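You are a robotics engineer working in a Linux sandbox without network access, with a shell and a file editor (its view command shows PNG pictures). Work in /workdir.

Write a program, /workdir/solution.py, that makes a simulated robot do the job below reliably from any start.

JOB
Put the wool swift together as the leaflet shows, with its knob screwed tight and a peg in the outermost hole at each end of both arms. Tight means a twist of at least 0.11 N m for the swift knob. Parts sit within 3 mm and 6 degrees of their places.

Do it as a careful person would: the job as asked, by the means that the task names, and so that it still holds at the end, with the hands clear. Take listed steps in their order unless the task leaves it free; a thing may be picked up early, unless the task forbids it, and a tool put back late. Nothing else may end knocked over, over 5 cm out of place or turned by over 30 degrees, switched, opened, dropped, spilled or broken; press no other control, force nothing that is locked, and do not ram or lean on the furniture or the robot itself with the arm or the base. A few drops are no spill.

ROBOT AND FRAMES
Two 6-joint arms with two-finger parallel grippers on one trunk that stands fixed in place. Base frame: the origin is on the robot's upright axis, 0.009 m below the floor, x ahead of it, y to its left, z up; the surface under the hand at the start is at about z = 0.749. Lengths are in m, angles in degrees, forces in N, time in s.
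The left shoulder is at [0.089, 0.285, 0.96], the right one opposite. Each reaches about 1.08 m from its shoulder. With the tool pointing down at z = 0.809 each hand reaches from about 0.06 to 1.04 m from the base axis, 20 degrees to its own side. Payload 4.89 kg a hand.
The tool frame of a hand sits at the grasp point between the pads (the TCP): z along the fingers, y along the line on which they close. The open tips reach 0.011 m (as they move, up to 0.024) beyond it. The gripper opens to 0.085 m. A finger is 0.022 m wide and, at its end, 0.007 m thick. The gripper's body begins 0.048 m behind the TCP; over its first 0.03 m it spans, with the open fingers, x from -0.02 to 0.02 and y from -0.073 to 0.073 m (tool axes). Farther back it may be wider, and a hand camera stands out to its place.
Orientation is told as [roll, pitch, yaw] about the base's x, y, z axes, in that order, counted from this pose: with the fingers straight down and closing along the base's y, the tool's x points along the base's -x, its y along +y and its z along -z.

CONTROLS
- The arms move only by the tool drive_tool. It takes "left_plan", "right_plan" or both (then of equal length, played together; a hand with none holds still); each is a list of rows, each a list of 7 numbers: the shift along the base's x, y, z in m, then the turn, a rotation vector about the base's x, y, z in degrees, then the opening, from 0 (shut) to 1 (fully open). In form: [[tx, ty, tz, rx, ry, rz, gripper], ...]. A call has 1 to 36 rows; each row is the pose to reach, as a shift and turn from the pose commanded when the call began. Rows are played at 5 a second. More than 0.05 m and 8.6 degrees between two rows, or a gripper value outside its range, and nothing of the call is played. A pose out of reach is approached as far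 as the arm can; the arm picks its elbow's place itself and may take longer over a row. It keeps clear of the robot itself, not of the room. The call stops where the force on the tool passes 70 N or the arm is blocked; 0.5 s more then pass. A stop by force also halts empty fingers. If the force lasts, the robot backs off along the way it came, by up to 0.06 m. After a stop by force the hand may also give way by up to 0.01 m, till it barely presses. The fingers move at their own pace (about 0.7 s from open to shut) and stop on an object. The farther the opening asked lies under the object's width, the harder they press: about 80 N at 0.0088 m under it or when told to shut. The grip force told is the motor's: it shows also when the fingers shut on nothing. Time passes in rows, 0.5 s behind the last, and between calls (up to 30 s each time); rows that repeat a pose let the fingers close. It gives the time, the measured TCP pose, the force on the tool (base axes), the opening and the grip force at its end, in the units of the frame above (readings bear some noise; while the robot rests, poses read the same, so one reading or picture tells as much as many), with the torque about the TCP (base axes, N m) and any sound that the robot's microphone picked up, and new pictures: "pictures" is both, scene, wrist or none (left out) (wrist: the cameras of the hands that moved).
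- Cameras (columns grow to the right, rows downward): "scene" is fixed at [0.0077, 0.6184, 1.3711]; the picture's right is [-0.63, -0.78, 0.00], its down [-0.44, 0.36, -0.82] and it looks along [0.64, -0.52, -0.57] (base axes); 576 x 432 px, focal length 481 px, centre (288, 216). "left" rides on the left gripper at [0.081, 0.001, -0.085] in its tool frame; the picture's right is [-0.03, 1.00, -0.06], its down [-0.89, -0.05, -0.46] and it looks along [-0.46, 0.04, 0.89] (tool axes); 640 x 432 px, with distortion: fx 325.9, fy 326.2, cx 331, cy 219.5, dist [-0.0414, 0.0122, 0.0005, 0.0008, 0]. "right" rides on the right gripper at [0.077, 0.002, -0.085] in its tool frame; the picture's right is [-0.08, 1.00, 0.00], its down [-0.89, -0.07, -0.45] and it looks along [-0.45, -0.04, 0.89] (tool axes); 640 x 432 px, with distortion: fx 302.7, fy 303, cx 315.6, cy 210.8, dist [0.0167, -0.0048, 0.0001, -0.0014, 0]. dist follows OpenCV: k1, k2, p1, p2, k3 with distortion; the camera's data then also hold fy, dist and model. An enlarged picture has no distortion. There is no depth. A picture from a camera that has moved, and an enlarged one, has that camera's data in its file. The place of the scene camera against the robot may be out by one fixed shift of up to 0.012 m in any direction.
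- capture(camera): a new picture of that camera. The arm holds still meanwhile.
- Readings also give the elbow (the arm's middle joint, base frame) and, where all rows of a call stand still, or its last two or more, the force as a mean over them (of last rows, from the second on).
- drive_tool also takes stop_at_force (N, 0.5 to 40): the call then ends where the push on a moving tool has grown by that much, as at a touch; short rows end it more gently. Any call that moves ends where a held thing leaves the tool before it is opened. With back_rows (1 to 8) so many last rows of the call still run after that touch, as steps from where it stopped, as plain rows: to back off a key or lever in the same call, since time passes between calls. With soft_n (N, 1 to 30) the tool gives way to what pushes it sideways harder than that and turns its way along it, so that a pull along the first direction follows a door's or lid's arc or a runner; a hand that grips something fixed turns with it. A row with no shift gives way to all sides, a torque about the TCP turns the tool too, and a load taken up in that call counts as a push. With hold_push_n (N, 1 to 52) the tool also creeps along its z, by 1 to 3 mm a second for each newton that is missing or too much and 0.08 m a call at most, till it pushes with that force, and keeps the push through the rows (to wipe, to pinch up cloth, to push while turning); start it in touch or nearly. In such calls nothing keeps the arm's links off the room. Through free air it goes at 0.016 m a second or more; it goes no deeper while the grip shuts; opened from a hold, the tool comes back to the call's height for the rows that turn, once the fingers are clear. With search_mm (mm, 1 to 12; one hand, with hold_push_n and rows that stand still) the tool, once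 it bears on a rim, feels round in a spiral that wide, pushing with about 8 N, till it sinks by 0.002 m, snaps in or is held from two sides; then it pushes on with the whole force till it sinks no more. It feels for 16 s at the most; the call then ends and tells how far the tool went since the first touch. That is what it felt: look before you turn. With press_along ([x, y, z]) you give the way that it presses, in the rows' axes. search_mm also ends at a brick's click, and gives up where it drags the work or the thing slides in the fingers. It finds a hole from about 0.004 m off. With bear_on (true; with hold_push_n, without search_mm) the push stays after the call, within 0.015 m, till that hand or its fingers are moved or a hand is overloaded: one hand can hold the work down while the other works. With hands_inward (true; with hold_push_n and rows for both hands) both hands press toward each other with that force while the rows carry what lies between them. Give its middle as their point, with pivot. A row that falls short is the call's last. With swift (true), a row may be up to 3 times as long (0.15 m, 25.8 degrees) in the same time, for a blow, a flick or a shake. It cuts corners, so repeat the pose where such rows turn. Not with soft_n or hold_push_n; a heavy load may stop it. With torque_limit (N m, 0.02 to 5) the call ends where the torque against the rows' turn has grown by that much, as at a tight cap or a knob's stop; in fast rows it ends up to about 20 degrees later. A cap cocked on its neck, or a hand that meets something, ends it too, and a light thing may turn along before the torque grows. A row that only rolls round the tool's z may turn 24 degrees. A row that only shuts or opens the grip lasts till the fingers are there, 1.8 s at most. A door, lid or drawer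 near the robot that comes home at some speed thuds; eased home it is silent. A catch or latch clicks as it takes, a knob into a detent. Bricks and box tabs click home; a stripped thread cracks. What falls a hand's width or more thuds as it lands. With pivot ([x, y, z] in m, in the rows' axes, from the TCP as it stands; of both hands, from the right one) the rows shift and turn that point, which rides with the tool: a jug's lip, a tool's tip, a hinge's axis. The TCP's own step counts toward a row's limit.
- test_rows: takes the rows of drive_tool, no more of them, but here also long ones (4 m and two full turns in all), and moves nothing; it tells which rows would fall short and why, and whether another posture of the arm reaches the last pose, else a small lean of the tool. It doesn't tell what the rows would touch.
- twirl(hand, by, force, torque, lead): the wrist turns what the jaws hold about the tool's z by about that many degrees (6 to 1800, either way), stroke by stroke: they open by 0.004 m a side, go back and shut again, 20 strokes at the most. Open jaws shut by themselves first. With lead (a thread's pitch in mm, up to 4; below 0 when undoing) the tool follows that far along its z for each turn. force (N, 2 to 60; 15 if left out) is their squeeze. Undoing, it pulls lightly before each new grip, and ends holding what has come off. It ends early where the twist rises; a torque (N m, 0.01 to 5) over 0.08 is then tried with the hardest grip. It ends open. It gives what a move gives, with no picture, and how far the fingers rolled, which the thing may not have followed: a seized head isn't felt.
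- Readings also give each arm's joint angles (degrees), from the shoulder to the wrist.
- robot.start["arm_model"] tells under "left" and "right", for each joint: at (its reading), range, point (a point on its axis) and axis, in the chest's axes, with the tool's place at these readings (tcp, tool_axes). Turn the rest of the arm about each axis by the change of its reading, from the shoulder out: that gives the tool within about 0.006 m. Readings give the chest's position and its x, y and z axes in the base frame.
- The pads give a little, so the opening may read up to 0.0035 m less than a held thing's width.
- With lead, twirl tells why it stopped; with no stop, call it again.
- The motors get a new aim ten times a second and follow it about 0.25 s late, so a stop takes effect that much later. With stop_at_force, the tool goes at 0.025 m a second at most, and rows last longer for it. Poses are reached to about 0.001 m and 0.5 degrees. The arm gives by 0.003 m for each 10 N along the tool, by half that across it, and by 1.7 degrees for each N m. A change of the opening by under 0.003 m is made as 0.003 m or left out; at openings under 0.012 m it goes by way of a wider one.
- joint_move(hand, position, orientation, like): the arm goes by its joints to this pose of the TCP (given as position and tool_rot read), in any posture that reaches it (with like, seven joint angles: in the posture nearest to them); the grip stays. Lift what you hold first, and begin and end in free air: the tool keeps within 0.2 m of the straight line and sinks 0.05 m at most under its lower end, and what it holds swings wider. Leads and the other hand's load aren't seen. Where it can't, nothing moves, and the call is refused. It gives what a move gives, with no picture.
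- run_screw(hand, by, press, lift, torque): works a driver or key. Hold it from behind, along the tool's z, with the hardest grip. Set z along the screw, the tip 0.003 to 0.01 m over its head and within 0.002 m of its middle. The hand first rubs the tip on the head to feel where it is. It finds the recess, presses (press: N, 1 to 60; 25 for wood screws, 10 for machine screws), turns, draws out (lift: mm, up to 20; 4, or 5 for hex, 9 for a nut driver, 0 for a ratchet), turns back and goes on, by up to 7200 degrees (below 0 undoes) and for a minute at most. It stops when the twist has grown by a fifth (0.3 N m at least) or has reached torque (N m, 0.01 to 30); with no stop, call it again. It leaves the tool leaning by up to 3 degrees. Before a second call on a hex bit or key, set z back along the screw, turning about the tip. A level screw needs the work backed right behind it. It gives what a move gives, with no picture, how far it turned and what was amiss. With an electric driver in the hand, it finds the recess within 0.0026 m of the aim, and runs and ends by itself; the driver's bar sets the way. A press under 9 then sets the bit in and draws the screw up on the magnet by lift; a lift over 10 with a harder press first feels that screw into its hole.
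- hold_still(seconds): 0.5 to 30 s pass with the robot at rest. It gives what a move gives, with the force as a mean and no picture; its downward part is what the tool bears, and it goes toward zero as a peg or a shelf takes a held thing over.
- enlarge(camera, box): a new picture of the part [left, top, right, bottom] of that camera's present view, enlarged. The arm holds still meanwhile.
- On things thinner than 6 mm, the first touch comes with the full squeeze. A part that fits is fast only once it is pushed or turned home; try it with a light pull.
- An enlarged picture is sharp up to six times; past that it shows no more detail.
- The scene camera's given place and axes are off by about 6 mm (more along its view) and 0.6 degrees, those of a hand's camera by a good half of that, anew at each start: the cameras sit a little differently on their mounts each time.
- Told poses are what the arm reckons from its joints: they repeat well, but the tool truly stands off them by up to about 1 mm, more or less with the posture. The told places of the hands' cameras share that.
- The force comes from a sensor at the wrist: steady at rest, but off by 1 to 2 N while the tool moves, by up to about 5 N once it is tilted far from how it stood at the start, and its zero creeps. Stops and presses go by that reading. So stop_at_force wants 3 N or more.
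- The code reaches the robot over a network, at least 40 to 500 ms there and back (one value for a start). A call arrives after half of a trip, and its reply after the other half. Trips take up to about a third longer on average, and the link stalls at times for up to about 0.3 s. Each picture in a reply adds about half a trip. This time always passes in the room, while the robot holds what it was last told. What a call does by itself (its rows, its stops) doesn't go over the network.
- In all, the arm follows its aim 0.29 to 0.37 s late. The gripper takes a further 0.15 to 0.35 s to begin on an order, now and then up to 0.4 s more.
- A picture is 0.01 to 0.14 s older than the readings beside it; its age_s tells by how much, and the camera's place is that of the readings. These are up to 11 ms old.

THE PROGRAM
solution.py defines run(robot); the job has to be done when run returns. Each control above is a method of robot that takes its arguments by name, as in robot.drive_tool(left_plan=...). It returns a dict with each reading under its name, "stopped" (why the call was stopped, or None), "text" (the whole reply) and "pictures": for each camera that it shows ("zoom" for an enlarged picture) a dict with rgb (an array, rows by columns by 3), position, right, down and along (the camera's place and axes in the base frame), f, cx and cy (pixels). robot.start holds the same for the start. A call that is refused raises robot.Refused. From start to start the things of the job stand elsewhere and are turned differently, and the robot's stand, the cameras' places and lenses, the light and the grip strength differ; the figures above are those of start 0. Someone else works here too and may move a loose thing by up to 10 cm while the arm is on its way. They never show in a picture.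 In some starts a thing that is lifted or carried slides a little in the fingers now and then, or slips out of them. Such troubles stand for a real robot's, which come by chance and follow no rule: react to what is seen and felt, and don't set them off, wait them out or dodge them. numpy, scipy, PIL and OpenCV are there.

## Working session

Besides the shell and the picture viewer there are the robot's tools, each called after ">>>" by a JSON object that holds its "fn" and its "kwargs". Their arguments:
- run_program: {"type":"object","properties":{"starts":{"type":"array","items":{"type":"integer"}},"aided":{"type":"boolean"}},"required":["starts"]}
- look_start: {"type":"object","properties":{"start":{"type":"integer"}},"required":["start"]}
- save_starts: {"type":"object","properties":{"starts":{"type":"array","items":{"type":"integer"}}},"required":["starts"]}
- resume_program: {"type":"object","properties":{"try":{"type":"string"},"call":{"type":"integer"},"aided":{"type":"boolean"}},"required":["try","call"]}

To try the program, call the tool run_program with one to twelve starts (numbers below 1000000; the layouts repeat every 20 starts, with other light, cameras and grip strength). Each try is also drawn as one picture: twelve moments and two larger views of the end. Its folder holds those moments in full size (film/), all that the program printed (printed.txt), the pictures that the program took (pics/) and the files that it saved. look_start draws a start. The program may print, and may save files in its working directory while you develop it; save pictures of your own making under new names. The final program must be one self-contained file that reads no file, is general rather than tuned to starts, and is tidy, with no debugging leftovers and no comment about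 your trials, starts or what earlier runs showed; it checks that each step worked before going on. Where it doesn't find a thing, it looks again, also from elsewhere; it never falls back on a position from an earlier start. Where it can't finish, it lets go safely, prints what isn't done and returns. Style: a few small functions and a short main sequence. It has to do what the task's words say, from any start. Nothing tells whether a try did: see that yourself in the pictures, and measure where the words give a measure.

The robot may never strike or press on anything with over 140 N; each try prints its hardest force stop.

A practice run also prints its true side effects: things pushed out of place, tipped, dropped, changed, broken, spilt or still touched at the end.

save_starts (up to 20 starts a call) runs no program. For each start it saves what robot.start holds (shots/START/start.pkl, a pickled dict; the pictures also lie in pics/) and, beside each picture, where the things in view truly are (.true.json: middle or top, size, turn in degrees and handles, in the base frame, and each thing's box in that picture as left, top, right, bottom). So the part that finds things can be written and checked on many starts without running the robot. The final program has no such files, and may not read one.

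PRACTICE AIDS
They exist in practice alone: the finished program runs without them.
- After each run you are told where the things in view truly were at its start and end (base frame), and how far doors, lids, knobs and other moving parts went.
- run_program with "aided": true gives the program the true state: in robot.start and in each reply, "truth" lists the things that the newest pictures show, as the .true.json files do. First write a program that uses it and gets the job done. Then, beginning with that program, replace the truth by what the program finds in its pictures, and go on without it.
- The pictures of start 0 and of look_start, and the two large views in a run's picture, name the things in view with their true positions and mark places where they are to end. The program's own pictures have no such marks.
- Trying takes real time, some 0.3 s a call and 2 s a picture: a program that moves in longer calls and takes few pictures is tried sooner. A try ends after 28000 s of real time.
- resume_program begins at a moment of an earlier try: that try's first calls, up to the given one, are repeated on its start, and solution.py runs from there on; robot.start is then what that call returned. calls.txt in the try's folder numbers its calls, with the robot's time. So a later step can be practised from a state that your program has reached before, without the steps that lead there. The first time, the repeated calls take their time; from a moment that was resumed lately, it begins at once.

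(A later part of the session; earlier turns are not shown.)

```bash
cd /workdir && cat src/h_job.py src/z_debug.py work/drop_hook.py work/ed.py build.sh
```

```text
# ---------------------------------------------------------------- the job

def sagging(bench, peg):
    """A peg as it stands when its weight has tipped its arm."""
    hub = bench.swift[STACK.index("lower arm")]
    return peg.moved_with(hub, replace(hub, rot=spin(3.2 * heading(bearing(peg.pos - hub.pos) + 90)) @ hub.rot))


def inspect(bench, seat, hand):
    """The part that sits on this seat, as measured in close-ups from one side or, failing that, another."""
    poses, sway = ([seat, sagging(bench, seat)], 8) if seat.kind == "peg" else ([seat], 3)
    for yaw in (seat.yaw, hand.easy_yaw(seat.pos) + 60):
        part, support = best_fit(side_views(bench, hand, seat, yaw), poses, shift=(sway, sway, 2), turn=yaw_doubt(seat))
        if support > 0.35 and any(abs(part.pos[2] - pose.pos[2]) < 3 * MM for pose in poses):
            return part
    raise Trouble(f"the {seat.kind} does not sit in its place")


def set_up_foot(bench):
    """Stand the spindle foot where there is room for the whole swift."""
    locate(bench, "lower arm")
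    foot = locate(bench, "spindle foot")
    site = choose_site(bench, foot)
    clear_way(bench, site, site)
    if not np.allclose(site.placed(np.eye(3)), foot.placed(np.eye(3))):
        hand, site = fetch(bench, foot, site)
        put(bench, hand, site, bench.level + 0.003)
        hand.release()
        foot = inspect(bench, site, hand)
    bench.forget(foot)
    bench.swift.append(foot)


def next_seat(bench):
    seat = seats(bench.swift[0])[len(bench.swift)]
    if seat.kind == "knob":
        return seat.standing_at(bench.spindle.pos[2] - 4 * MM)
    return replace(seat, rot=bench.swift[-1].turned(90).rot) if seat.kind == "upper arm" else seat


def wound_back(hand, knob):
    """The knob, turned so that the hand on it has a whole stroke ahead."""
    return knob.turned(hand.easy_yaw(knob.pos) + 162 - knob.yaw)


def stroke(hand):
    """Turn the held knob as far as the wrist goes, and tell whether it is tight. The push keeps the feet still."""
    resisted = any(hand.swing(-157.5, hand.held.pos, 4.5, hold_push_n=20, torque_limit=0.08) for _ in range(2))
    for _ in range(8 * resisted):
        if hand.torque[2] < TIGHT:
            hand.swing(-3, hand.held.pos, 0.8, hold_push_n=20)
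    tight = hand.torque[2] >= TIGHT
    hand.drive(np.zeros((5, 6)), hold_push_n=2)
    return tight


def add_part(bench):
    """Put the next part of the stack on the spindle."""
    seat = next_seat(bench)
    part = locate(bench, seat.kind, seat)
    clear_way(bench, seat, bench.swift[0])
    hand, seat = fetch(bench, part, seat)
    if seat.kind == "knob":
        seat = wound_back(hand, seat)
    tip = measure(side_views(bench, hand, bench.spindle, seat.yaw), bench.spindle, shift=(3, 3, 0.7))
    seat = seat.moved_with(bench.spindle, tip)
    bench.shift_swift(bench.spindle, tip)
    put(bench, hand, seat, tip.pos[2])
    if seat.kind == "knob" and hand.held:
        stroke(hand)
    hand.release()
    bench.swift.append(inspect(bench, seat, hand))


def tighten(bench):
    """Screw the knob down stroke by stroke."""
    hand, knob, _ = plan_grip(bench, bench.swift[-1])
    knob = wound_back(hand, reach_round(bench, hand, knob))
    for _ in range(12):
        hand.go(grip_pose(knob))
        hand.shut_on(knob)
        tight = stroke(hand)
        knob = replace(knob, pos=hand.held.pos * (1, 1, 0) + (knob.pos[2] - PITCH * 315 / 360) * UP)
        hand.release()
        if tight:
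            break
    else:
        raise Trouble("the knob did not come tight")
    bench.swift[-1] = inspect(bench, seats(bench.swift[0])[-1], hand)
    bench.tight = True


def next_peg(bench, seat):
    """A peg from the block or, once that is empty, one that has fallen on the table."""
    with suppress(Trouble):
        return locate(bench, "peg", seat)
    for _ in range(3):
        if peg := identify(bench, bench.find("fallen peg"), seat):
            return peg
    raise Trouble("no peg was seen")


def sight(hand, end):
    """Measure the held peg's tip and the arm's end under it in one picture."""
    views = [hand.look(end.raised(0.02))]
    hand.held = measure(views, hand.held, shift=(0.5, 0.5, 0))
    return measure(views, end, shift=(1.5, 2, 1), turn=(0, 0, 0.5))


def enters(hand, end):
    """Sink the held peg's tip and tell whether it is in the hole. On the rim it tips the arm with hardly any force."""
    hand.feel_to(hand.tool.raised(end.pos[2] - 3.5 * MM - hand.held.base[2]), step=0.0015)
    return fit(end, [hand.look(end.raised(0.02))], (0.3, 0.3, 3))[0].pos[2] > end.pos[2] - 1.5 * MM


def set_peg(bench, level_end):
    """Stand a peg in the outermost hole at this end of an arm, which the peg opposite may have raised."""
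    seat = level_end.beside("peg", z=SIZES["peg"][2]).turned(90)
    hand, seat = fetch(bench, next_peg(bench, seat), seat)
    end = measure([side_view(bench, hand, level_end, seat.yaw, 1)], level_end, level_end.raised(0.011),
                  least=0.6, shift=(4, 15, 2), turn=(0, 0, 5))
    seat.pos = np.array([*end.pos[:2], min(end.pos[2], level_end.pos[2] + 2 * MM) + seat.size[2]])
    travel(bench, hand, hand.bringing(seat))
    bench.swift.append(seat)
    for across in (0, 0, 0.4, -0.4, 0.8, -0.8):
        poise(hand, seat.standing_at(end.pos[2]))
        end = sight(hand, end)
        hand.aim(lambda: sight(hand, end).placed(np.array([0, across * MM, 0])), 0.3 * MM)
        if enters(hand, end):
            hand.feel_to(hand.tool.raised(seat.pos[2] + MM - hand.held.pos[2]), step=0.0015)
            hand.release()
            return
        hand.go(hand.tool.raised(0.02), 0.002)
    raise Trouble("a peg did not go into its hole")


def empty_ends(bench):
    """The ends of the arms that have no peg. Pegs that were set earlier are looked at again."""
    for peg in bench.swift[len(STACK):]:
        try:
            inspect(bench, peg, plan_grip(bench, peg)[0])
        except Trouble:
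            bench.swift.remove(peg)
    ends = [end for arm in bench.swift[::-1] if arm.kind in ARMS for end in arm_ends(arm)]
    return [end for end in ends if all(peg.distance(end.pos) > 0.05 for peg in bench.swift[len(STACK):])]


def assemble(bench):
    """Do whatever is left of the job."""
    if not bench.swift:
        set_up_foot(bench)
    while len(bench.swift) < len(STACK):
        add_part(bench)
    if not bench.tight:
        tighten(bench)
    while ends := empty_ends(bench):
        for end in ends:
            set_peg(bench, end)


def run(robot):
    bench = Bench(robot)
    for aside in (0, 0.04, -0.04, 0.02, -0.02, 0.06, -0.06, 0):
        try:
            survey(bench, aside)
            assemble(bench)
            break
        except (Trouble, robot.Refused) as trouble:
            print(f"Trouble: {trouble}.")
            let_go(bench)
    else:
        steps = [f"fit the {kind}" for kind in STACK[len(bench.swift):]] + ["tighten the knob"] * (not bench.tight)
        print("Not done:", *steps, "set all four pegs", sep="\n- ")
    for hand in bench.hands:
        hand.park()
    for hand in bench.hands:
        hand.go(hand.first_tool)


# ================================================================ development only
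import pickle, time, traceback
np.set_printoptions(precision=4, suppress=True, linewidth=200)
_log = open("log.txt", "w"); _rec = {"fits": [], "surveys": []}
def log(*a): print(*a, file=_log, flush=True)
def _meta(v): return ({k: x for k, x in v.picture.items() if k != "rgb"}, v.mount.copy(), len(v.rgb))
def _t(t): return (t.kind, t.pos.copy(), t.rot.copy(), t.scale)
_fit = fit
def fit(thing, views, *a, **kw):
    kw.update(zip(("shift", "turn", "scale"), a))
    t, q = _fit(thing, views, **kw)
    log("  FIT %d %s n=%d q=%.2f" % (len(_rec["fits"]), thing.kind, len(views), q), t.pos, "d", np.round(thing.local(t.pos) * 1000, 1),
        "r", np.round(Rotation.from_matrix(thing.rot.T @ t.rot).as_rotvec(degrees=True), 1), "yaw %.1f s %.3f" % (t.yaw, t.scale))
    _rec["fits"].append((_t(thing), [_meta(v) for v in views], kw, _t(t), q, traceback.extract_stack()[-2].name))
    return t, q
_drive = Hand.drive
def _logged_drive(self, rows, **kw):
    try: return _drive(self, rows, **kw)
    finally:
        r = self.reply
        log("%4d %6.1f %s n=%d" % (self.robot.calls, r["time_s"], self.side[0], len(rows)), self.tool.pos, r[self.side + "_tool_rot"], "w%.1f" % (self.width * 1000), "F", self.force, "Tz", self.torque[2],
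            {k: v for k, v in kw.items() if k != "pivot"} or "", (r["stopped"] or "")[:110])
Hand.drive = _logged_drive
_read = Hand.read
def _kept_read(self, reply): self.reply = reply; _read(self, reply)
Hand.read = _kept_read
_map_init = TableMap.__init__
def _kept_map(self, views, z): _rec["surveys"].append(([_meta(v) for v in views], z)); _map_init(self, views, z)
TableMap.__init__ = _kept_map
_find = TableMap.find
def _logged_find(self, kind, *a):
    t = _find(self, kind, *a); log("  MAP", kind, t.pos, "yaw %.0f score %.2f" % (t.yaw, self.score)); return t
TableMap.find = _logged_find
_calibrate = calibrate
def calibrate(hand, hole):
    p = _calibrate(hand, hole); log("CAL", hand.side, hand.mount, p.pos, p.scale); return p
class _Counted:
    def __init__(self, robot): self.r, self.calls, self.start, self.Refused = robot, 0, robot.start, robot.Refused
    def __getattr__(self, name):
        def call(**kw):
            self.calls += 1
            r = getattr(self.r, name)(**kw)
            for t in r.get("truth") or []:
                line = (t["name"], t["centre"], t["yaw"], t["tilt"], t["foot_top_z"])
                if str(line) not in _truths: _truths.add(str(line)); log("      TRUTH", *line)
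            for k in r:
                if "sound" in k or "heard" in k: log("   SOUND", r[k]); print(self.calls, "sound", r[k])
            return r
        return call
_truths = set()
def _traced(name):
    f = globals()[name]
    def g(bench, *a, **kw):
        log("==", name, *[getattr(x, "kind", getattr(x, "side", x)) for x in a], "call", bench.hands[0].robot.calls)
        if name in ("add_part", "set_peg", "straighten_arms"):
            _rec.setdefault("states", {})[bench.hands[0].robot.calls] = (name, bench.level, bench.scale, [h.mount.copy() for h in bench.hands], [_t(t) for t in bench.swift], [_t(t) for t in bench.loose])
        try: return f(bench, *a, **kw)
        except Trouble as t: log("!! TROUBLE in", name, t); raise
    globals()[name] = g
for _n in "survey locate fetch set_down put tighten inspect check_pegs set_peg add_part let_go set_up_foot".split():
    if _n in globals(): _traced(_n)
_run = run
def run(robot):
    t0 = time.time(); robot = _Counted(robot)
    try: _run(robot)
    except Exception as e: print("CRASH", repr(e)[:300], [(f.name, f.lineno) for f in traceback.extract_tb(e.__traceback__)][1:]); log(traceback.format_exc())
    finally:
        pickle.dump(_rec, open("rec.pkl", "wb")); print("calls", robot.calls, "real %.0f s" % (time.time() - t0), "cpu %.0f" % time.process_time())
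_rise = Hand.rise
def _dropping_rise(self, z):
    if self.held and self.held.kind in _drops and traceback.extract_stack()[-2].name == "travel" and self.held.rot[2, 2] > 0.9:
        _drops.remove(self.held.kind); kind = self.held.kind; rng = np.random.default_rng(int(self.tool.pos[0] * 1e4))
        self.go(self.tool.changed(np.array([*rng.normal(size=2), rng.uniform(50, 110), 0, 0, 0, 0])), 0.025)
        self.release(); print("(dropped %s)" % kind)
        raise Slip(f"the {kind} slipped out of the fingers")
    _rise(self, z)
Hand.rise = _dropping_rise
def sub(p,*pairs):
    p='/workdir/src/'+p; s=open(p).read()
    for a,b in pairs:
        if isinstance(a,tuple):
            i=s.index(a[0]); j=s.index(a[1],i) if a[1] else len(s); s=s[:i]+b+s[j:]
        else:
            assert s.count(a)==1,(p,a,s.count(a)); s=s.replace(a,b)
    open(p,'w').write(s)
cd /workdir; cat src/[a-y]_*.py src/z_debug.py > solution.py; python -c "import ast;ast.parse(open('solution.py').read())"; wc -l solution.py
```

```bash
cd /workdir && cat work/show.py work/dev.py work/pics.py work/map.py; ls runs | tail -15
```

```text
exec(open('/workdir/work/dev.py').read())
ims=[]; cols=int(os.environ.get('C',4)); w=int(os.environ.get('W',480))
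for a in sys.argv[1:]:
    if '_' in a: R=Rec(a); continue
    g,vs,kw,t,q=R.fit(int(a))
    if os.environ.get('REFIT'): t,q=fit(g,vs,**kw)
    ims+=[label(overlay(v,*([] if os.environ.get('RAW') else [t]),gain=1.4),'%s %s %.2f'%(a,t.kind,q)) for v in vs]
sheet(ims,'o',cols,w)
import json,glob,os,sys,pickle,time
from PIL import Image
for f in sorted(glob.glob('/workdir/src/[a-y]_*.py')): exec(compile(open(f).read(),f,'exec'))
np.set_printoptions(precision=4,suppress=True,linewidth=160)
def load(path,mount=None):
    p=json.load(open(path[:-4]+'.json')); p={k:(np.array(v) if isinstance(v,list) else v) for k,v in p.items()}
    p['rgb']=np.array(Image.open(path).convert('RGB')); return View(p,np.zeros(6) if mount is None else mount)
def overlay(view,*things,gain=1):
    im=np.clip(255*(view.rgb/255.)**(1/gain),0,255).astype(np.uint8).copy()
    for t,c in zip(things,[(255,255,0),(255,0,255),(0,255,255)]):
        for p in outline(t,view)[0]: cv2.circle(im,tuple(int(round(x*8)) for x in p),9,c,-1,cv2.LINE_AA,3)
    return im
def sheet(ims,name,cols=3,w=640):
    ims=[cv2.resize(i,(w,w*435//640),interpolation=cv2.INTER_AREA) for i in ims]
    while len(ims)%cols: ims.append(ims[0]*0)
    Image.fromarray(np.vstack([np.hstack(ims[i:i+cols]) for i in range(0,len(ims),cols)])).save('/workdir/work/'+name+'.png')
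class Rec:
    def __init__(s,run):
        s.run=glob.glob('/workdir/runs/'+run)[0] if not run.startswith('/') else run
        s.r=pickle.load(open(s.run+'/rec.pkl','rb')); s.idx={}
        for f in sorted(glob.glob(s.run+'/pics/*.json')):
            if f.endswith('true.json'): continue
            j=json.load(open(f)); s.idx[s.key(j)]=f[:-5]+'.png'
    def key(s,j): return tuple(np.round([*j['position'],*j['along'],j['cx'],j['cy'],j.get('age_s',0)],4))
    def view(s,m):
        v=load(s.idx[s.key(m[0])],m[1].copy()); v.rgb=v.rgb[:m[2]]; return v
    def fit(s,i):
        g,vs,kw,t,q,who=s.r['fits'][i]; return Thing(*g),[s.view(m) for m in vs],kw,Thing(*t),q
    def survey(s,i=-1):
        vs,z=s.r['surveys'][i]; return [s.view(m) for m in vs],z
def label(im,t): cv2.putText(im,t,(8,30),0,0.9,(0,255,255),2); return im
exec(open('/workdir/work/dev.py').read())
ims=[]
for a in sys.argv[1:]:
    if '_' in a: run=a; continue
    for f in sorted(glob.glob('/workdir/runs/%s/pics/%03d_*.png'%(run,int(a)))):
        im=np.array(Image.open(f).convert('RGB'))[::-1,::-1]; ims.append(label(np.clip(255*(im/255.)**0.75,0,255).astype(np.uint8).copy(),a))
sheet(ims,'o',int(os.environ.get('C',4)),int(os.environ.get('W',400)))
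exec(open('/workdir/work/dev.py').read())
def mosaic(views,z):
    c,w=map(np.array,zip(*(table_colours(v,z+0.015) for v in views)))
    return np.clip(np.exp(blend(c,w))*np.array([70,110,90]),0,255).astype(np.uint8)
def draw(im,t,col=(255,0,255),k=2):
    c=t.placed(np.array([(-1,-1,0),(1,-1,0),(1,1,0),(-1,1,0)])*t.size/2)
    cv2.polylines(im,[np.rint(((c-GRID[0,0])/CELL+0.5)[:,1::-1]*k).astype(np.int32)],True,col,1)
if __name__=='__main__':
    r=Rec(sys.argv[1]); ims=[]
    for i in map(int,sys.argv[2:]):
        views,z=r.survey(i); ims.append(cv2.resize(mosaic(views,z),None,fx=1.5,fy=1.5)[::-1,::-1])
    Image.fromarray(np.vstack(ims)).save('/workdir/work/o.png')
035_start1
035_start2
035_start3
036_start46
036_start5001
036_start5002
036_start5003
036_start5005
036_start5009
036_start5011
036_start5012
036_start5024
036_start5036
036_start5058
036_start5074
```

```bash
cd /workdir && grep -n "set_peg" runs/036_start5024/log.txt | head -20; awk '/== set_peg/{c++} c>=3' runs/036_start5024/log.txt | grep -v TRUTH | cut -c1-190 | head -90
```

```text
682:== set_peg arm end call 484
702:!! TROUBLE in set_peg the peg slipped out of the fingers
726:== set_peg arm end call 527
780:== set_peg arm end call 556
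1020:!! TROUBLE in set_peg a peg did not go into its hole
1088:== set_peg arm end call 732
1115:!! TROUBLE in set_peg the arm end was not seen where it should be
1159:== set_peg arm end call 789
1181:!! TROUBLE in set_peg the arm end was not seen where it should be
1222:== set_peg arm end call 844
1247:!! TROUBLE in set_peg the arm end was not seen where it should be
1285:== set_peg arm end call 898
1308:!! TROUBLE in set_peg the arm end was not seen where it should be
1346:== set_peg arm end call 952
1367:!! TROUBLE in set_peg the arm end was not seen where it should be
== set_peg arm end call 556
== locate peg peg call 556
 557 1201.1 r n=4 [ 0.5882 -0.1855  0.9498] [0.4, -0.3, 5.8] w32.6 F [ 0.5  0.8 -0.7] Tz 0.01  
 558 1204.4 r n=12 [ 0.6813 -0.2515  0.9504] [-0.1, 0.0, 83.0] w32.6 F [-0.5  1.5 -0.7] Tz 0.01  
 560 1206.5 r n=4 [ 0.5737 -0.2369  0.9509] [-0.2, -0.1, 82.4] w32.6 F [0.6 0.5 0.1] Tz 0.03  
  FIT 132 peg n=2 q=0.94 [ 0.6227 -0.274   0.8547] d [-4.7  0.9  0.4] r [0. 0. 0.] yaw 82.7 s 1.017
== fetch peg peg call 561
 562 1208.6 r n=3 [ 0.6228 -0.2746  0.9505] [0.3, -0.2, 82.9] w32.6 F [-0.2  0.3  0.4] Tz 0.02  
 563 1212.1 r n=13 [ 0.6224 -0.2739  0.8904] [0.0, 0.4, 82.9] w32.6 F [ 0.5  0.4 -1. ] Tz 0.04 {'stop_at_force': 5} 
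  FIT 133 peg n=1 q=0.90 [ 0.6227 -0.274   0.8547] d [ 0. -0.  0.] r [0. 0. 0.] yaw 82.7 s 1.017
 565 1215.7 r n=11 [ 0.6223 -0.274   0.8427] [-0.1, -0.1, 82.4] w32.6 F [0.6 0.7 0.2] Tz 0.03 {'stop_at_force': 5} 
 566 1218.0 r n=4 [ 0.6222 -0.274   0.8427] [-0.1, -0.1, 82.4] w16.3 F [0.5 0.6 0.2] Tz 0.02  
 567 1220.7 r n=9 [ 0.6222 -0.2737  1.0368] [-0.1, -0.1, 82.4] w16.3 F [ 0.2  0.8 -0.4] Tz 0.01  
 568 1224.8 r n=16 [0.5266 0.2917 1.036 ] [-0.1, -0.1, 6.0] w16.3 F [ 0.2  0.3 -0.9] Tz 0.01  
  FIT 134 arm end n=1 q=0.91 [0.5528 0.1982 0.812 ] d [-2.6 -3.7  1.2] r [0.  0.  0.3] yaw 96.1 s 1.017
  FIT 135 arm end n=1 q=0.81 [0.5498 0.2002 0.8201] d [-0.3 -0.9 -1.8] r [ 0.   0.  -0.9] yaw 94.9 s 1.017
 570 1227.1 r n=4 [0.5529 0.1982 1.0364] [0.0, 0.0, 5.5] w16.3 F [ 0.2  1.1 -0.8] Tz 0.02  
 571 1232.0 r n=20 [0.5527 0.1982 0.9415] [0.0, 0.0, 6.0] w16.3 F [ 0.7  1.  -1.2] Tz 0.03 {'stop_at_force': 5} 
  FIT 136 peg n=1 q=0.92 [0.5529 0.1979 0.9534] d [ 0.1 -0.4 -0.2] r [-0.3 -0.1  0. ] yaw 6.0 s 1.017
  FIT 137 peg n=1 q=0.89 [0.5533 0.1979 0.953 ] d [ 0.4 -0.4 -0.5] r [-0.3 -0.  -0. ] yaw 6.0 s 1.017
  FIT 138 peg n=1 q=0.69 [0.5511 0.1976 0.9455] d [-1.8 -0.4  1.9] r [-0.3 -3.  -0. ] yaw 6.0 s 1.017
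  FIT 139 peg n=1 q=0.68 [0.5519 0.1977 0.945 ] d [-1.  -0.4 11.4] r [-0.4 -2.7  0. ] yaw 6.0 s 1.017
 573 1234.7 r n=5 [0.5526 0.1981 0.9242] [0.4, -0.2, 6.1] w16.3 F [0.4 0.2 0. ] Tz 0.05 {'stop_at_force': 5} 
  FIT 140 peg n=1 q=0.98 [0.5526 0.1978 0.9361] d [-0.2  0.2 -0. ] r [0. 0. 0.] yaw 6.1 s 1.017
  FIT 141 arm end n=1 q=0.53 [0.5533 0.2004 0.8123] d [ 2.1 -0.8  0.3] r [0.  0.  0.1] yaw 96.2 s 1.017
  FIT 142 peg n=1 q=0.97 [0.5526 0.1978 0.9361] d [-0.  0. -0.] r [0. 0. 0.] yaw 6.1 s 1.017
  FIT 143 arm end n=1 q=0.46 [0.5531 0.2009 0.8123] d [0.5 0.2 0. ] r [0. 0. 0.] yaw 96.2 s 1.017
 576 1237.4 r n=4 [0.5522 0.2016 0.9242] [0.4, -0.2, 6.1] w16.3 F [ 0.4  0.6 -0.4] Tz 0.02  
  FIT 144 peg n=1 q=0.96 [0.552  0.2011 0.9361] d [-0.2 -0.2  0. ] r [0. 0. 0.] yaw 6.1 s 1.017
  FIT 145 arm end n=1 q=0.54 [0.5533 0.2001 0.8124] d [-0.3  0.1  0.1] r [0.  0.  0.1] yaw 96.2 s 1.017
 578 1239.6 r n=4 [0.5532 0.2009 0.9239] [0.4, -0.2, 6.1] w16.3 F [ 0.5  1.5 -0.9] Tz 0.01  
  FIT 146 peg n=1 q=0.97 [0.553  0.2003 0.9358] d [-0.  -0.1  0. ] r [0. 0. 0.] yaw 6.1 s 1.017
  FIT 147 arm end n=1 q=0.54 [0.5531 0.2002 0.8125] d [-0.2  0.2  0.2] r [0. 0. 0.] yaw 96.2 s 1.017
 580 1241.8 r n=4 [0.5533 0.2009 0.924 ] [0.4, -0.2, 6.1] w16.3 F [ 0.2  0.7 -0.2] Tz 0.03  
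  FIT 148 peg n=1 q=0.96 [0.5531 0.2004 0.9359] d [ 0.   0.1 -0. ] r [0. 0. 0.] yaw 6.1 s 1.017
  FIT 149 arm end n=1 q=0.56 [0.5531 0.2002 0.8125] d [-0.2  0.3  0.2] r [0.  0.  0.1] yaw 96.2 s 1.017
 582 1244.0 r n=4 [0.5528 0.2008 0.9239] [0.4, -0.2, 6.1] w16.3 F [ 0.6  0.7 -0.3] Tz 0.01  
  FIT 150 peg n=1 q=0.97 [0.5525 0.2003 0.9358] d [-0.1 -0.1  0. ] r [0. 0. 0.] yaw 6.1 s 1.017
  FIT 151 arm end n=1 q=0.57 [0.5531 0.2002 0.8125] d [-0.2  0.3  0.2] r [0.  0.  0.1] yaw 96.2 s 1.017
 584 1246.2 r n=4 [0.5528 0.2008 0.9241] [0.4, -0.2, 6.1] w16.3 F [-0.2  1.3 -0.4] Tz 0.02  
  FIT 152 peg n=1 q=0.97 [0.5525 0.2004 0.936 ] d [-0.   0.1 -0. ] r [0. 0. 0.] yaw 6.1 s 1.017
  FIT 153 arm end n=1 q=0.54 [0.5531 0.2002 0.8125] d [-0.1  0.3  0.2] r [0.  0.  0.1] yaw 96.2 s 1.017
 586 1248.5 r n=4 [0.5526 0.2009 0.9242] [0.4, -0.2, 6.1] w16.3 F [ 0.1  0.6 -0.6] Tz 0.02  
  FIT 154 peg n=1 q=0.98 [0.5523 0.2004 0.9361] d [ 0. -0.  0.] r [0. 0. 0.] yaw 6.1 s 1.017
  FIT 155 arm end n=1 q=0.54 [0.553  0.2003 0.8125] d [-0.1  0.3  0.2] r [0.  0.  0.1] yaw 96.2 s 1.017
 588 1250.7 r n=4 [0.5525 0.2008 0.9243] [0.4, -0.2, 6.1] w16.3 F [ 0.   0.9 -1. ] Tz 0.02  
  FIT 156 peg n=1 q=0.96 [0.5521 0.2004 0.9362] d [-0.1  0.1  0. ] r [0. 0. 0.] yaw 6.1 s 1.017
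  FIT 157 arm end n=1 q=0.52 [0.5531 0.2003 0.8124] d [-0.1  0.3  0.1] r [0.  0.  0.1] yaw 96.2 s 1.017
 590 1252.8 r n=4 [0.5529 0.2007 0.9243] [0.4, -0.2, 6.1] w16.3 F [ 0.2  0.8 -1. ] Tz 0.01  
  FIT 158 peg n=1 q=0.95 [0.5526 0.2002 0.9362] d [ 0.1 -0.1 -0. ] r [0. 0. 0.] yaw 6.1 s 1.017
  FIT 159 arm end n=1 q=0.55 [0.5531 0.2003 0.8125] d [-0.1  0.3  0.2] r [0.  0.  0.1] yaw 96.2 s 1.017
 592 1254.4 r n=1 [0.5529 0.2007 0.9243] [0.4, -0.2, 6.1] w16.3 F [ 0.   0.8 -0.9] Tz 0.02  
 593 1257.8 r n=12 [0.5529 0.2007 0.9089] [0.4, -0.2, 6.1] w16.3 F [ 0.6  0.5 -0.7] Tz 0.03 {'stop_at_force': 5} 
  FIT 160 arm end n=1 q=0.27 [0.5532 0.2005 0.8036] d [ 0.1  0.2 -8.7] r [0. 0. 0.] yaw 96.2 s 1.017
 595 1261.5 r n=12 [0.5526 0.2009 0.9288] [0.4, -0.2, 6.1] w16.3 F [ 0.7  0.2 -0.9] Tz 0.01  
 596 1263.2 r n=4 [0.5532 0.1989 0.9421] [0.4, -0.2, 5.5] w16.3 F [ 0.   0.9 -1.2] Tz 0.01 {'stop_at_force': 5} 
  FIT 161 peg n=1 q=0.90 [0.5534 0.1984 0.9539] d [ 0.4 -0.1 -0. ] r [0.1 0.  0. ] yaw 5.5 s 1.017
  FIT 162 peg n=1 q=0.89 [0.5536 0.1984 0.9536] d [ 0.7 -0.1 -0.3] r [0.1 0.1 0. ] yaw 5.5 s 1.017
  FIT 163 peg n=1 q=0.68 [0.5515 0.1982 0.9462] d [-1.5 -0.1  2.2] r [ 0.  -2.8 -0. ] yaw 5.5 s 1.017
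  FIT 164 peg n=1 q=0.72 [0.5525 0.1982 0.9452] d [-0.4 -0.2 11.2] r [ 0.1 -2.5 -0. ] yaw 5.5 s 1.017
 598 1266.0 r n=5 [0.5532 0.1982 0.9245] [0.2, 0.5, 5.6] w16.3 F [ 0.4  0.6 -0.3] Tz 0.03 {'stop_at_force': 5} 
  FIT 165 peg n=1 q=0.96 [0.5533 0.1978 0.9363] d [-0.2  0.1  0. ] r [0. 0. 0.] yaw 5.6 s 1.017
  FIT 166 arm end n=1 q=0.48 [0.5532 0.2006 0.8124] d [0.2 0.1 0.2] r [0.  0.  0.1] yaw 96.2 s 1.017
  FIT 167 peg n=1 q=0.98 [0.5532 0.1977 0.9363] d [-0.1 -0.1 -0. ] r [0. 0. 0.] yaw 5.6 s 1.017
  FIT 168 arm end n=1 q=0.46 [0.5531 0.2005 0.8126] d [-0.   0.1  0.1] r [0.  0.  0.1] yaw 96.3 s 1.017
 601 1268.6 r n=4 [0.5539 0.2014 0.9244] [0.2, 0.5, 5.6] w16.3 F [ 0.   0.5 -0.5] Tz 0.02  
  FIT 169 peg n=1 q=0.97 [0.5539 0.2012 0.9362] d [ 0.   0.3 -0. ] r [0. 0. 0.] yaw 5.6 s 1.017
  FIT 170 arm end n=1 q=0.54 [0.553  0.2004 0.8126] d [-0.2  0.2  0.2] r [0.  0.  0.1] yaw 96.3 s 1.017
 603 1271.0 r n=4 [0.5536 0.2012 0.9242] [0.2, 0.5, 5.6] w16.3 F [ 0.3  0.7 -0.6] Tz 0.03  
  FIT 171 peg n=1 q=0.98 [0.5536 0.201  0.936 ] d [ 0.  0. -0.] r [0. 0. 0.] yaw 5.6 s 1.017
  FIT 172 arm end n=1 q=0.58 [0.5531 0.2004 0.8126] d [-0.2  0.2  0.2] r [0.  0.  0.1] yaw 96.3 s 1.017
 605 1273.2 r n=4 [0.5543 0.201  0.9244] [0.2, 0.5, 5.6] w16.3 F [ 0.2  0.8 -0.7] Tz 0.03  
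  FIT 173 peg n=1 q=0.97 [0.5542 0.2009 0.9362] d [-0.1  0.1 -0. ] r [0. 0. 0.] yaw 5.6 s 1.017
  FIT 174 arm end n=1 q=0.56 [0.553  0.2004 0.8126] d [-0.2  0.3  0.2] r [0.  0.  0.1] yaw 96.3 s 1.017
 607 1275.4 r n=4 [0.5541 0.2009 0.9242] [0.2, 0.5, 5.6] w16.3 F [0.3 1.2 0.2] Tz 0.02  
  FIT 175 peg n=1 q=0.98 [0.5537 0.2004 0.936 ] d [-0.3 -0.4 -0. ] r [0. 0. 0.] yaw 5.6 s 1.017
  FIT 176 arm end n=1 q=0.55 [0.5527 0.2001 0.8125] d [-0.4  0.5  0.1] r [0. 0. 0.] yaw 96.3 s 1.017
 609 1277.0 r n=1 [0.5541 0.2009 0.9242] [0.2, 0.5, 5.6] w16.3 F [0.4 1.3 0.2] Tz 0.02  
 610 1280.3 r n=12 [0.554  0.2008 0.9089] [0.2, 0.5, 5.6] w16.3 F [-0.4  1.3  0.2] Tz 0.03 {'stop_at_force': 5} 
  FIT 177 arm end n=1 q=0.23 [0.553  0.2007 0.8039] d [ 0.1  0.2 -8.5] r [0. 0. 0.] yaw 96.2 s 1.017
 612 1284.0 r n=12 [0.5535 0.2009 0.9295] [0.2, 0.5, 5.6] w16.3 F [ 0.2  0.7 -0.6] Tz 0.0  
 613 1285.7 r n=4 [0.5538 0.199  0.9419] [0.4, -0.2, 6.1] w16.3 F [ 0.2  1.3 -0.9] Tz 0.0 {'stop_at_force': 5} 
  FIT 178 peg n=1 q=0.90 [0.5539 0.1983 0.9537] d [ 0.6 -0.2  0. ] r [0. 0. 0.] yaw 6.1 s 1.017
  FIT 179 peg n=1 q=0.90 [0.5542 0.1983 0.9535] d [ 0.9 -0.2 -0.3] r [ 0.   0.1 -0. ] yaw 6.1 s 1.017
  FIT 180 peg n=1 q=0.70 [0.5521 0.1981 0.9458] d [-1.2 -0.2  2.1] r [-0.  -2.8 -0. ] yaw 6.1 s 1.017
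  FIT 181 peg n=1 q=0.76 [0.5535 0.1981 0.9446] d [ 0.2 -0.3 10.8] r [ 0.1 -2.4 -0. ] yaw 6.1 s 1.017
 615 1288.5 r n=5 [0.5525 0.1986 0.9246] [0.4, -0.1, 5.6] w16.3 F [-0.3  0.6 -0.9] Tz 0.04 {'stop_at_force': 5} 
  FIT 182 peg n=1 q=0.97 [0.5525 0.1982 0.9364] d [-0.1  0.3 -0. ] r [0. 0. 0.] yaw 5.6 s 1.017
  FIT 183 arm end n=1 q=0.49 [0.553  0.2003 0.8125] d [-0.2  0.2  0.1] r [0.  0.  0.1] yaw 96.3 s 1.017
  FIT 184 peg n=1 q=0.98 [0.5526 0.1982 0.9364] d [ 0.1  0.  -0. ] r [0. 0. 0.] yaw 5.6 s 1.017
```

```bash
cd /workdir && C=3 W=560 python work/show.py 036_start5024 134 135 141 159 160 177; sed -n 1088,1116p runs/036_start5024/log.txt | cut -c1-190
```

```text
== set_peg arm end call 732
== locate peg peg call 732
 733 1473.5 l n=5 [0.551  0.2547 1.0305] [-0.1, -0.2, 50.1] w47.6 F [-0.1  0.2  0.2] Tz 0.0  
 734 1476.6 l n=11 [0.4199 0.5996 1.0798] [-0.3, -0.2, -0.2] w47.3 F [-0.6  0.3  0.7] Tz 0.01  
 735 1480.6 r n=15 [ 0.6977 -0.1946  0.8976] [0.2, 0.1, 82.5] w32.6 F [ 0.6  1.2 -0.9] Tz 0.02  
      TRUTH swift arm [0.57, 0.008, 0.803] -175.0 0 [0.795, 0.811]
      TRUTH swift arm [0.57, 0.007, 0.803] 95.0 178 [0.787, 0.82]
      TRUTH swift washer [0.571, 0.007, 0.814] 38.0 2 [0.811, 0.817]
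      TRUTH swift peg [0.584, -0.188, 0.845] -6.0 4 [0.788, 0.901]
 737 1482.5 r n=3 [ 0.6201 -0.1848  0.8986] [-0.1, 0.0, 82.8] w32.6 F [-0.2  1.5 -1.4] Tz 0.04  
  FIT 252 peg n=2 q=0.10 [ 0.6535 -0.2301  0.8539] d [ 0.5  0.4 -0.4] r [0. 0. 0.] yaw 82.7 s 1.017
      TRUTH swift peg [0.586, -0.188, 0.844] -7.0 2 [0.788, 0.9]
 739 1484.7 r n=3 [ 0.6672 -0.2358  0.8985] [0.0, -0.1, 82.8] w32.6 F [ 0.1  1.  -0.8] Tz 0.03  
 741 1486.5 r n=3 [ 0.5902 -0.2248  0.8984] [-0.1, 0.0, 82.8] w32.6 F [ 0.4  1.2 -0.6] Tz 0.03  
  FIT 253 peg n=2 q=0.86 [ 0.6225 -0.2736  0.8541] d [-2.6  0.2 -0.2] r [0. 0. 0.] yaw 82.7 s 1.017
== fetch peg peg call 742
 743 1488.6 r n=3 [ 0.6226 -0.2733  0.8986] [0.0, -0.1, 82.8] w32.6 F [-0.1  1.2 -0.4] Tz 0.03  
 744 1490.1 r n=3 [ 0.6223 -0.2732  0.8897] [0.0, 0.0, 82.3] w32.6 F [-0.3  0.7 -0.8] Tz 0.04 {'stop_at_force': 5} 
  FIT 254 peg n=1 q=0.87 [ 0.6223 -0.2735  0.8541] d [0.  0.2 0. ] r [0. 0. 0.] yaw 82.7 s 1.017
 746 1493.7 r n=11 [ 0.6223 -0.2738  0.8422] [0.1, 0.0, 82.8] w32.6 F [ 0.4  1.5 -1. ] Tz 0.05 {'stop_at_force': 5} 
 747 1495.8 r n=4 [ 0.6222 -0.2738  0.8422] [0.1, 0.0, 82.8] w16.3 F [ 0.3  1.6 -0.9] Tz 0.05  
      TRUTH swift peg [0.622, -0.274, 0.941] -141.0 0 [0.885, 0.997]
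 748 1498.1 r n=7 [ 0.6222 -0.2737  0.9846] [0.1, 0.0, 82.8] w16.3 F [ 0.2  0.8 -1.8] Tz 0.03  
      TRUTH swift peg [0.582, -0.107, 0.94] 142.0 0 [0.884, 0.996]
 749 1501.4 r n=12 [ 0.582  -0.1071  0.9839] [0.2, 0.2, 5.5] w16.3 F [-0.4  0.9 -1.1] Tz 0.03  
  FIT 255 arm end n=1 q=0.38 [ 0.5803 -0.1837  0.8106] d [-1.  -6.3 -0.3] r [ 0.   0.  -0.9] yaw -85.5 s 1.017
  FIT 256 arm end n=1 q=0.40 [ 0.5773 -0.1799  0.8213] d [-5.1 -8.8 -0.5] r [ 0.  0. -1.] yaw -85.6 s 1.017
!! TROUBLE in set_peg the arm end was not seen where it should be
== let_go call 750
```

View /workdir/work/o.png

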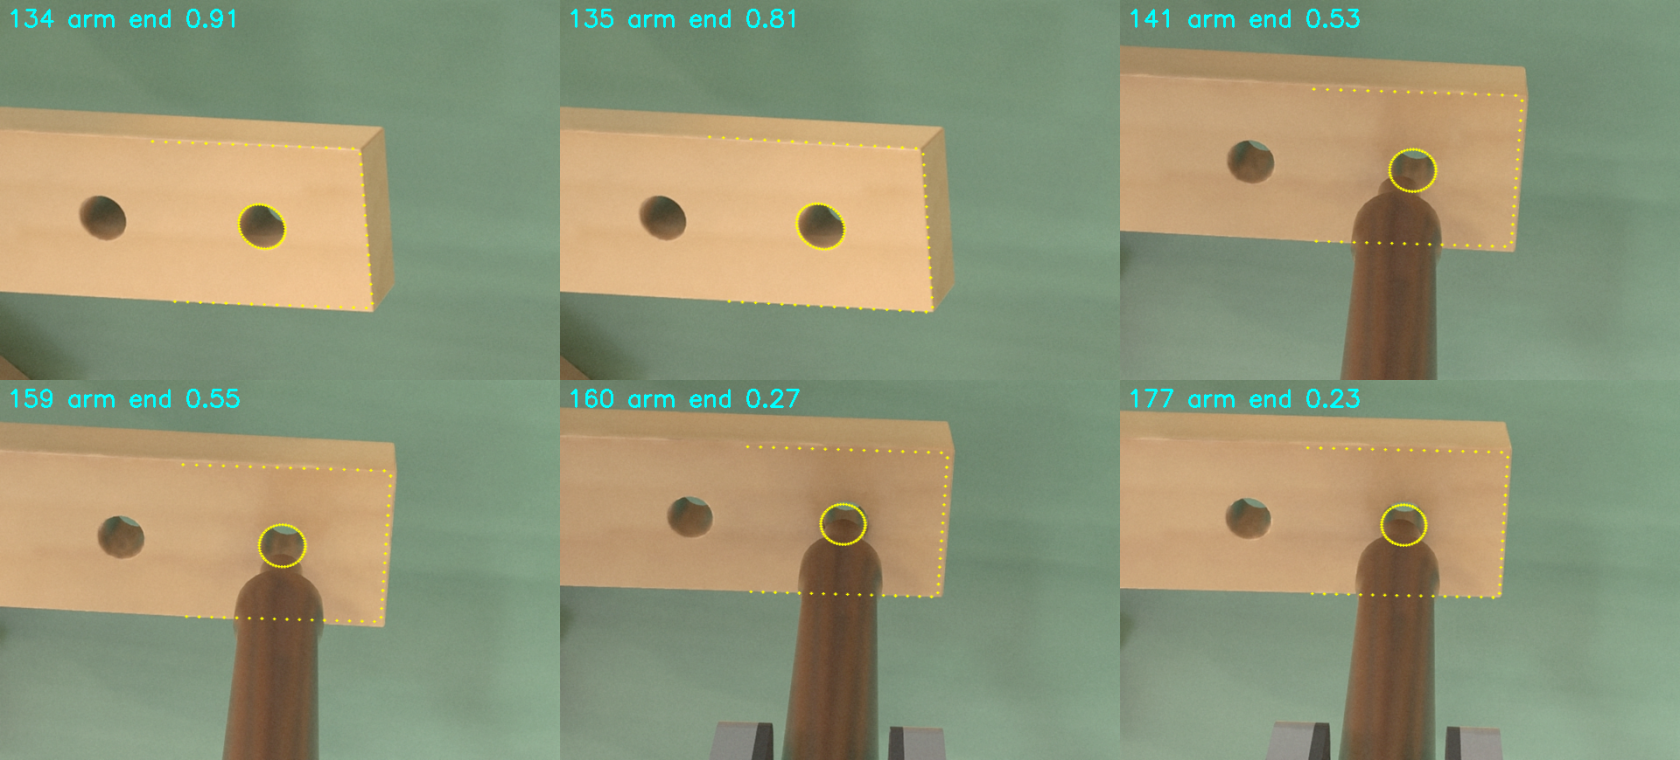

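```bash
cd /workdir && sed -n 745,830p runs/036_start5024/log.txt | grep -E "TRUTH swift (arm|peg)|==|FIT 1[23][0-9] arm" | cut -c1-150; echo ...; sed -n 1020,1088p runs/036_start5024/log.txt | grep -E "TRUTH swift (arm|peg)|==|FIT|!!|MAP" | cut -c1-150
```

```text
      TRUTH swift peg [0.589, -0.186, 0.896] -3.0 0 [0.841, 0.952]
      TRUTH swift peg [0.589, -0.186, 0.897] -3.0 0 [0.841, 0.952]
      TRUTH swift peg [0.589, -0.186, 0.879] -3.0 0 [0.823, 0.934]
  FIT 122 arm end n=1 q=0.80 [ 0.589 -0.186  0.81 ] d [0.3 0.4 0.1] r [0. 0. 0.] yaw -84.4 s 1.017
  FIT 124 arm end n=1 q=0.79 [ 0.5889 -0.186   0.8101] d [-0.  -0.1  0.1] r [0. 0. 0.] yaw -84.4 s 1.017
  FIT 126 arm end n=1 q=0.82 [ 0.5889 -0.186   0.81  ] d [ 0. -0.  0.] r [0. 0. 0.] yaw -84.3 s 1.017
      TRUTH swift peg [0.589, -0.186, 0.878] -3.0 0 [0.823, 0.934]
  FIT 128 arm end n=1 q=0.80 [ 0.5889 -0.1861  0.8101] d [ 0.  -0.   0.1] r [ 0.  0. -0.] yaw -84.4 s 1.017
      TRUTH swift peg [0.589, -0.186, 0.878] -3.0 0 [0.822, 0.934]
  FIT 130 arm end n=1 q=0.80 [ 0.589  -0.186   0.8101] d [-0.  -0.   0.1] r [0. 0. 0.] yaw -84.4 s 1.017
      TRUTH swift peg [0.589, -0.186, 0.863] -3.0 0 [0.807, 0.918]
  FIT 131 arm end n=1 q=0.68 [ 0.5889 -0.186   0.8096] d [-0.  -0.1 -0.4] r [0. 0. 0.] yaw -84.4 s 1.017
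      TRUTH swift peg [0.589, -0.186, 0.852] -3.0 0 [0.796, 0.908]
      TRUTH swift arm [0.57, 0.007, 0.803] 96.0 178 [0.786, 0.82]
      TRUTH swift peg [0.589, -0.187, 0.844] -5.0 2 [0.788, 0.9]
== set_peg arm end call 556
== locate peg peg call 556
== fetch peg peg call 561
      TRUTH swift peg [0.623, -0.274, 0.798] -140.0 1 [0.743, 0.854]
      TRUTH swift peg [0.623, -0.274, 0.993] -140.0 0 [0.937, 1.048]
      TRUTH swift peg [0.527, 0.291, 0.992] 144.0 0 [0.936, 1.048]
      TRUTH swift peg [0.528, 0.291, 0.992] 144.0 0 [0.936, 1.048]
  FIT 134 arm end n=1 q=0.91 [0.5528 0.1982 0.812 ] d [-2.6 -3.7  1.2] r [0.  0.  0.3] yaw 96.1 s 1.017
  FIT 135 arm end n=1 q=0.81 [0.5498 0.2002 0.8201] d [-0.3 -0.9 -1.8] r [ 0.   0.  -0.9] yaw 94.9 s 1.017
      TRUTH swift peg [0.554, 0.197, 0.992] 143.0 0 [0.936, 1.048]
      TRUTH swift peg [0.554, 0.198, 0.897] 144.0 0 [0.842, 0.953]
      TRUTH swift peg [0.554, 0.198, 0.88] 144.0 0 [0.824, 0.936]
      TRUTH swift peg [0.553, 0.201, 0.88] 144.0 0 [0.824, 0.935]
      TRUTH swift peg [0.553, 0.201, 0.88] 144.0 0 [0.824, 0.936]
      TRUTH swift peg [0.554, 0.201, 0.88] 144.0 0 [0.824, 0.935]
      TRUTH swift peg [0.554, 0.201, 0.88] 144.0 0 [0.824, 0.936]
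      TRUTH swift peg [0.554, 0.2, 0.88] 144.0 0 [0.824, 0.935]
...
!! TROUBLE in set_peg a peg did not go into its hole
== let_go call 674
      TRUTH swift peg [0.554, 0.201, 0.886] 143.0 0 [0.83, 0.942]
== set_down right peg call 675
== put right peg 0.7581379179467963 call 675
      TRUTH swift peg [0.554, 0.201, 0.994] 143.0 0 [0.938, 1.05]
      TRUTH swift peg [0.622, -0.274, 0.996] -141.0 0 [0.94, 1.051]
      TRUTH swift peg [0.622, -0.274, 0.844] -141.0 0 [0.789, 0.9]
  FIT 240 peg n=1 q=0.87 [ 0.6223 -0.2739  0.8999] d [-0.  -0.   0.1] r [ 0.3  0.  -0. ] yaw 82.5 s 1.017
  FIT 241 peg n=1 q=0.85 [ 0.6223 -0.2737  0.8996] d [ 0.2 -0.  -0.2] r [ 0.2  0.1 -0. ] yaw 82.5 s 1.017
  FIT 242 peg n=1 q=0.88 [ 0.6228 -0.2695  0.8954] d [4.4 0.  5.6] r [0.1 1.4 0. ] yaw 82.5 s 1.017
  FIT 243 peg n=1 q=0.63 [ 0.6228 -0.271   0.8873] d [ 3.  -0.1  7.5] r [ 0.1 -1.4 -0. ] yaw 82.5 s 1.017
      TRUTH swift peg [0.622, -0.274, 0.826] -141.0 0 [0.771, 0.882]
      TRUTH swift peg [0.623, -0.273, 0.827] -141.0 0 [0.771, 0.882]
      TRUTH swift peg [0.623, -0.274, 0.826] -141.0 0 [0.77, 0.882]
      TRUTH swift peg [0.623, -0.274, 0.798] -141.0 0 [0.743, 0.854]
== survey 0.02 call 686
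  MAP lower arm [0.5679 0.0083 0.8112] yaw 95 score 0.90
  MAP peg block [ 0.6692 -0.2104  0.7577] yaw 53 score 1.24
== inspect peg right call 714
  FIT 244 peg n=2 q=0.56 [ 0.5891 -0.1895  0.8996] d [ 1.5 -3.8 -6.9] r [0. 0. 0.] yaw 5.4 s 1.017
  FIT 245 peg n=2 q=0.67 [ 0.5891 -0.1897  0.8994] d [1.5 1.2 3.9] r [ 0. -0. -0.] yaw 5.4 s 1.017
  FIT 246 peg n=2 q=0.53 [ 0.5893 -0.1891  0.8995] d [ 1.8 -3.4 -6.9] r [0. 0. 0.] yaw 5.4 s 1.017
  FIT 247 peg n=2 q=0.60 [ 0.5893 -0.1894  0.8995] d [1.7 1.6 4. ] r [ 0. -0. -0.] yaw 5.4 s 1.017
!! TROUBLE in inspect the peg does not sit in its place
== inspect peg left call 722
  FIT 248 peg n=2 q=0.09 [0.5544 0.1997 0.908 ] d [ 0.5  1.3 -0.6] r [0. 0. 0.] yaw 5.4 s 1.017
  FIT 249 peg n=2 q=0.11 [0.5393 0.2174 0.8973] d [-13.1  15.2   0.3] r [-0. -0.  0.] yaw 5.4 s 1.017
  FIT 250 peg n=2 q=0.03 [0.5581 0.2133 0.9085] d [ 5.4 14.5 -0.1] r [0. 0. 0.] yaw 5.4 s 1.017
  FIT 251 peg n=2 q=0.09 [0.5399 0.2031 0.8979] d [-13.8   1.    0. ] r [-0. -0.  0.] yaw 5.4 s 1.017
!! TROUBLE in inspect the peg does not sit in its place
== set_peg arm end call 732
```

```bash
cd /workdir && sed -n '/^def sight/,/^def assemble/p' work/src_033/h_job.py; cat work/drift.py work/pegs3.py
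```

```text
def sight(hand, end):
    """Measure the held peg's tip and the arm's end under it in one picture."""
    view = hand.look(end.raised(0.02))
    hand.held = measure(hand.held, [view], shift=(0.5, 0.5, 0))
    return measure(end, [view], shift=(1.5, 3, 0))


def enters(hand, end):
    """Sink the held peg's tip and tell whether it is in the hole. On the rim it tips the arm with hardly any force."""
    hand.feel_to(hand.tool.raised(end.pos[2] - 3.5 * MM - hand.held.base[2]), step=0.0015)
    return fit(end, [hand.look(end.raised(0.02))], (0.3, 0.3, 3))[0].pos[2] > end.pos[2] - 1.5 * MM


def set_peg(bench, end):
    """Stand a peg in the outermost hole at this end of an arm. The camera is surest of the way along the arm."""
    seat = end.beside("peg", z=SIZES["peg"][2]).turned(90)
    hand, seat = fetch(bench, locate(bench, "peg", seat), seat)
    end = measure(end, side_views(bench, hand, end, seat.yaw), shift=(4, 15, 2), turn=(0, 0, 5))
    seat.pos = end.pos + seat.size[2] * UP
    travel(bench, hand, hand.bringing(seat))
    bench.swift.append(seat)
    for across in (0, 0, 0.5, -0.5, 1, -1):
        poise(hand, seat.standing_at(end.pos[2]))
        end = sight(hand, end)
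        hand.aim(lambda: sight(hand, end).placed(np.array([0, across * MM, 0])))
        if enters(hand, end):
            hand.feel_to(hand.tool.raised(seat.pos[2] + MM - hand.held.pos[2]), step=0.0015)
            hand.release()
            return
        hand.go(hand.tool.raised(0.02), 0.002)
    raise Trouble("a peg did not go into its hole")


def empty_ends(bench):
    """The ends of the arms that have no peg. Pegs that were set earlier are looked at again."""
    for peg in bench.swift[len(STACK):]:
        try:
            inspect(bench, peg, plan_grip(bench, peg)[0])
        except Trouble:
            bench.swift.remove(peg)
    ends = [end for arm in bench.swift if arm.kind in ARMS for end in arm_ends(arm)]
    return [end for end in ends if all(peg.distance(end.pos) > 0.05 for peg in bench.swift[len(STACK):])]


def assemble(bench):
import re,glob,sys,numpy as np
pat=re.compile(r'^\s*(\d+)\s+([\d.]+) ([lr]) n=(\d+) \[(.*?)\] \[(.*?)\] w([\d.]+)(.*)')
for f in sorted(glob.glob('/workdir/runs/%s*/log.txt'%sys.argv[1])):
    last={}; L=open(f).read().split('\n'); out=[]; out2=[]; prevprobe=False
    for k,l in enumerate(L):
        m=pat.match(l)
        if not m: continue
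        p=np.array(m[5].split(),float)*1000; r=np.array(m[6].split(','),float)
        if m[3] in last:
            p0,r0=last[m[3]]; d=p-p0
            nxt=next((x for x in L[k+1:] if 'TRUTH' not in x),'')
            probe='arm end n=1' in nxt and 'stop_at' in m[8] and float(m[7])<20
            if probe: out.append('(%4.1f %4.1f %5.1f|%4.1f %4.1f %4.1f)'%(*d,*(r-r0)))
            elif prevprobe: out2.append('(%4.1f %4.1f %5.1f|%4.1f %4.1f %4.1f)'%(*d,*(r-r0)))
            prevprobe=probe
        last[m[3]]=(p,r)
    print(f[-12:-8],' '.join(out)); print('    ',' '.join(out2))
exec(open('/workdir/work/dev.py').read())
for run in sorted(sum((glob.glob('/workdir/runs/%s*'%a) for a in sys.argv[1:]),[])):
    r=pickle.load(open(run+'/rec.pkl','rb')); line=''; n=0
    for i,(g,vs,kw,t,q,who) in enumerate(r['fits']):
        if g[0]=='arm end' and kw['shift'][1]>10:
            if '|' in line or 'SIGHT' in line: print(line)
            line='%s #%d q%.2f dz%4.1f'%(run[-4:],i,q,(t[1][2]-g[1][2])*1000); n=0
        if g[0]=='peg' and kw['shift'][0]==0.5: peg=Thing(*t); qp=q
        if g[0]=='arm end' and kw['shift'][0]==1.5:
            e=Thing(*t); qe=q; n+=1; cam=vs[0][0]
            if q<0.3: line+=' SIGHT#%d q%.2f'%(i,q)
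        if who=='enters':
            d=(peg.base-e.pos)@e.rot*1000; dz=(t[1][2]-g[1][2])*1000; dr=(np.array(vs[0][0]['position'])-cam['position'])@e.rot*1000
            line+=' | %sn%d q%.2f/%.2f (%5.2f %5.2f) drift(%4.1f %4.1f) -> %4.1f%s'%('LEAN ' if cam['along'][2]>-0.75 else '',n,qp,qe,*d[:2],*dr[:2],dz,' *#%d'%i if dz<-1.5 else ''); n=0
    if '|' in line: print(line)
```

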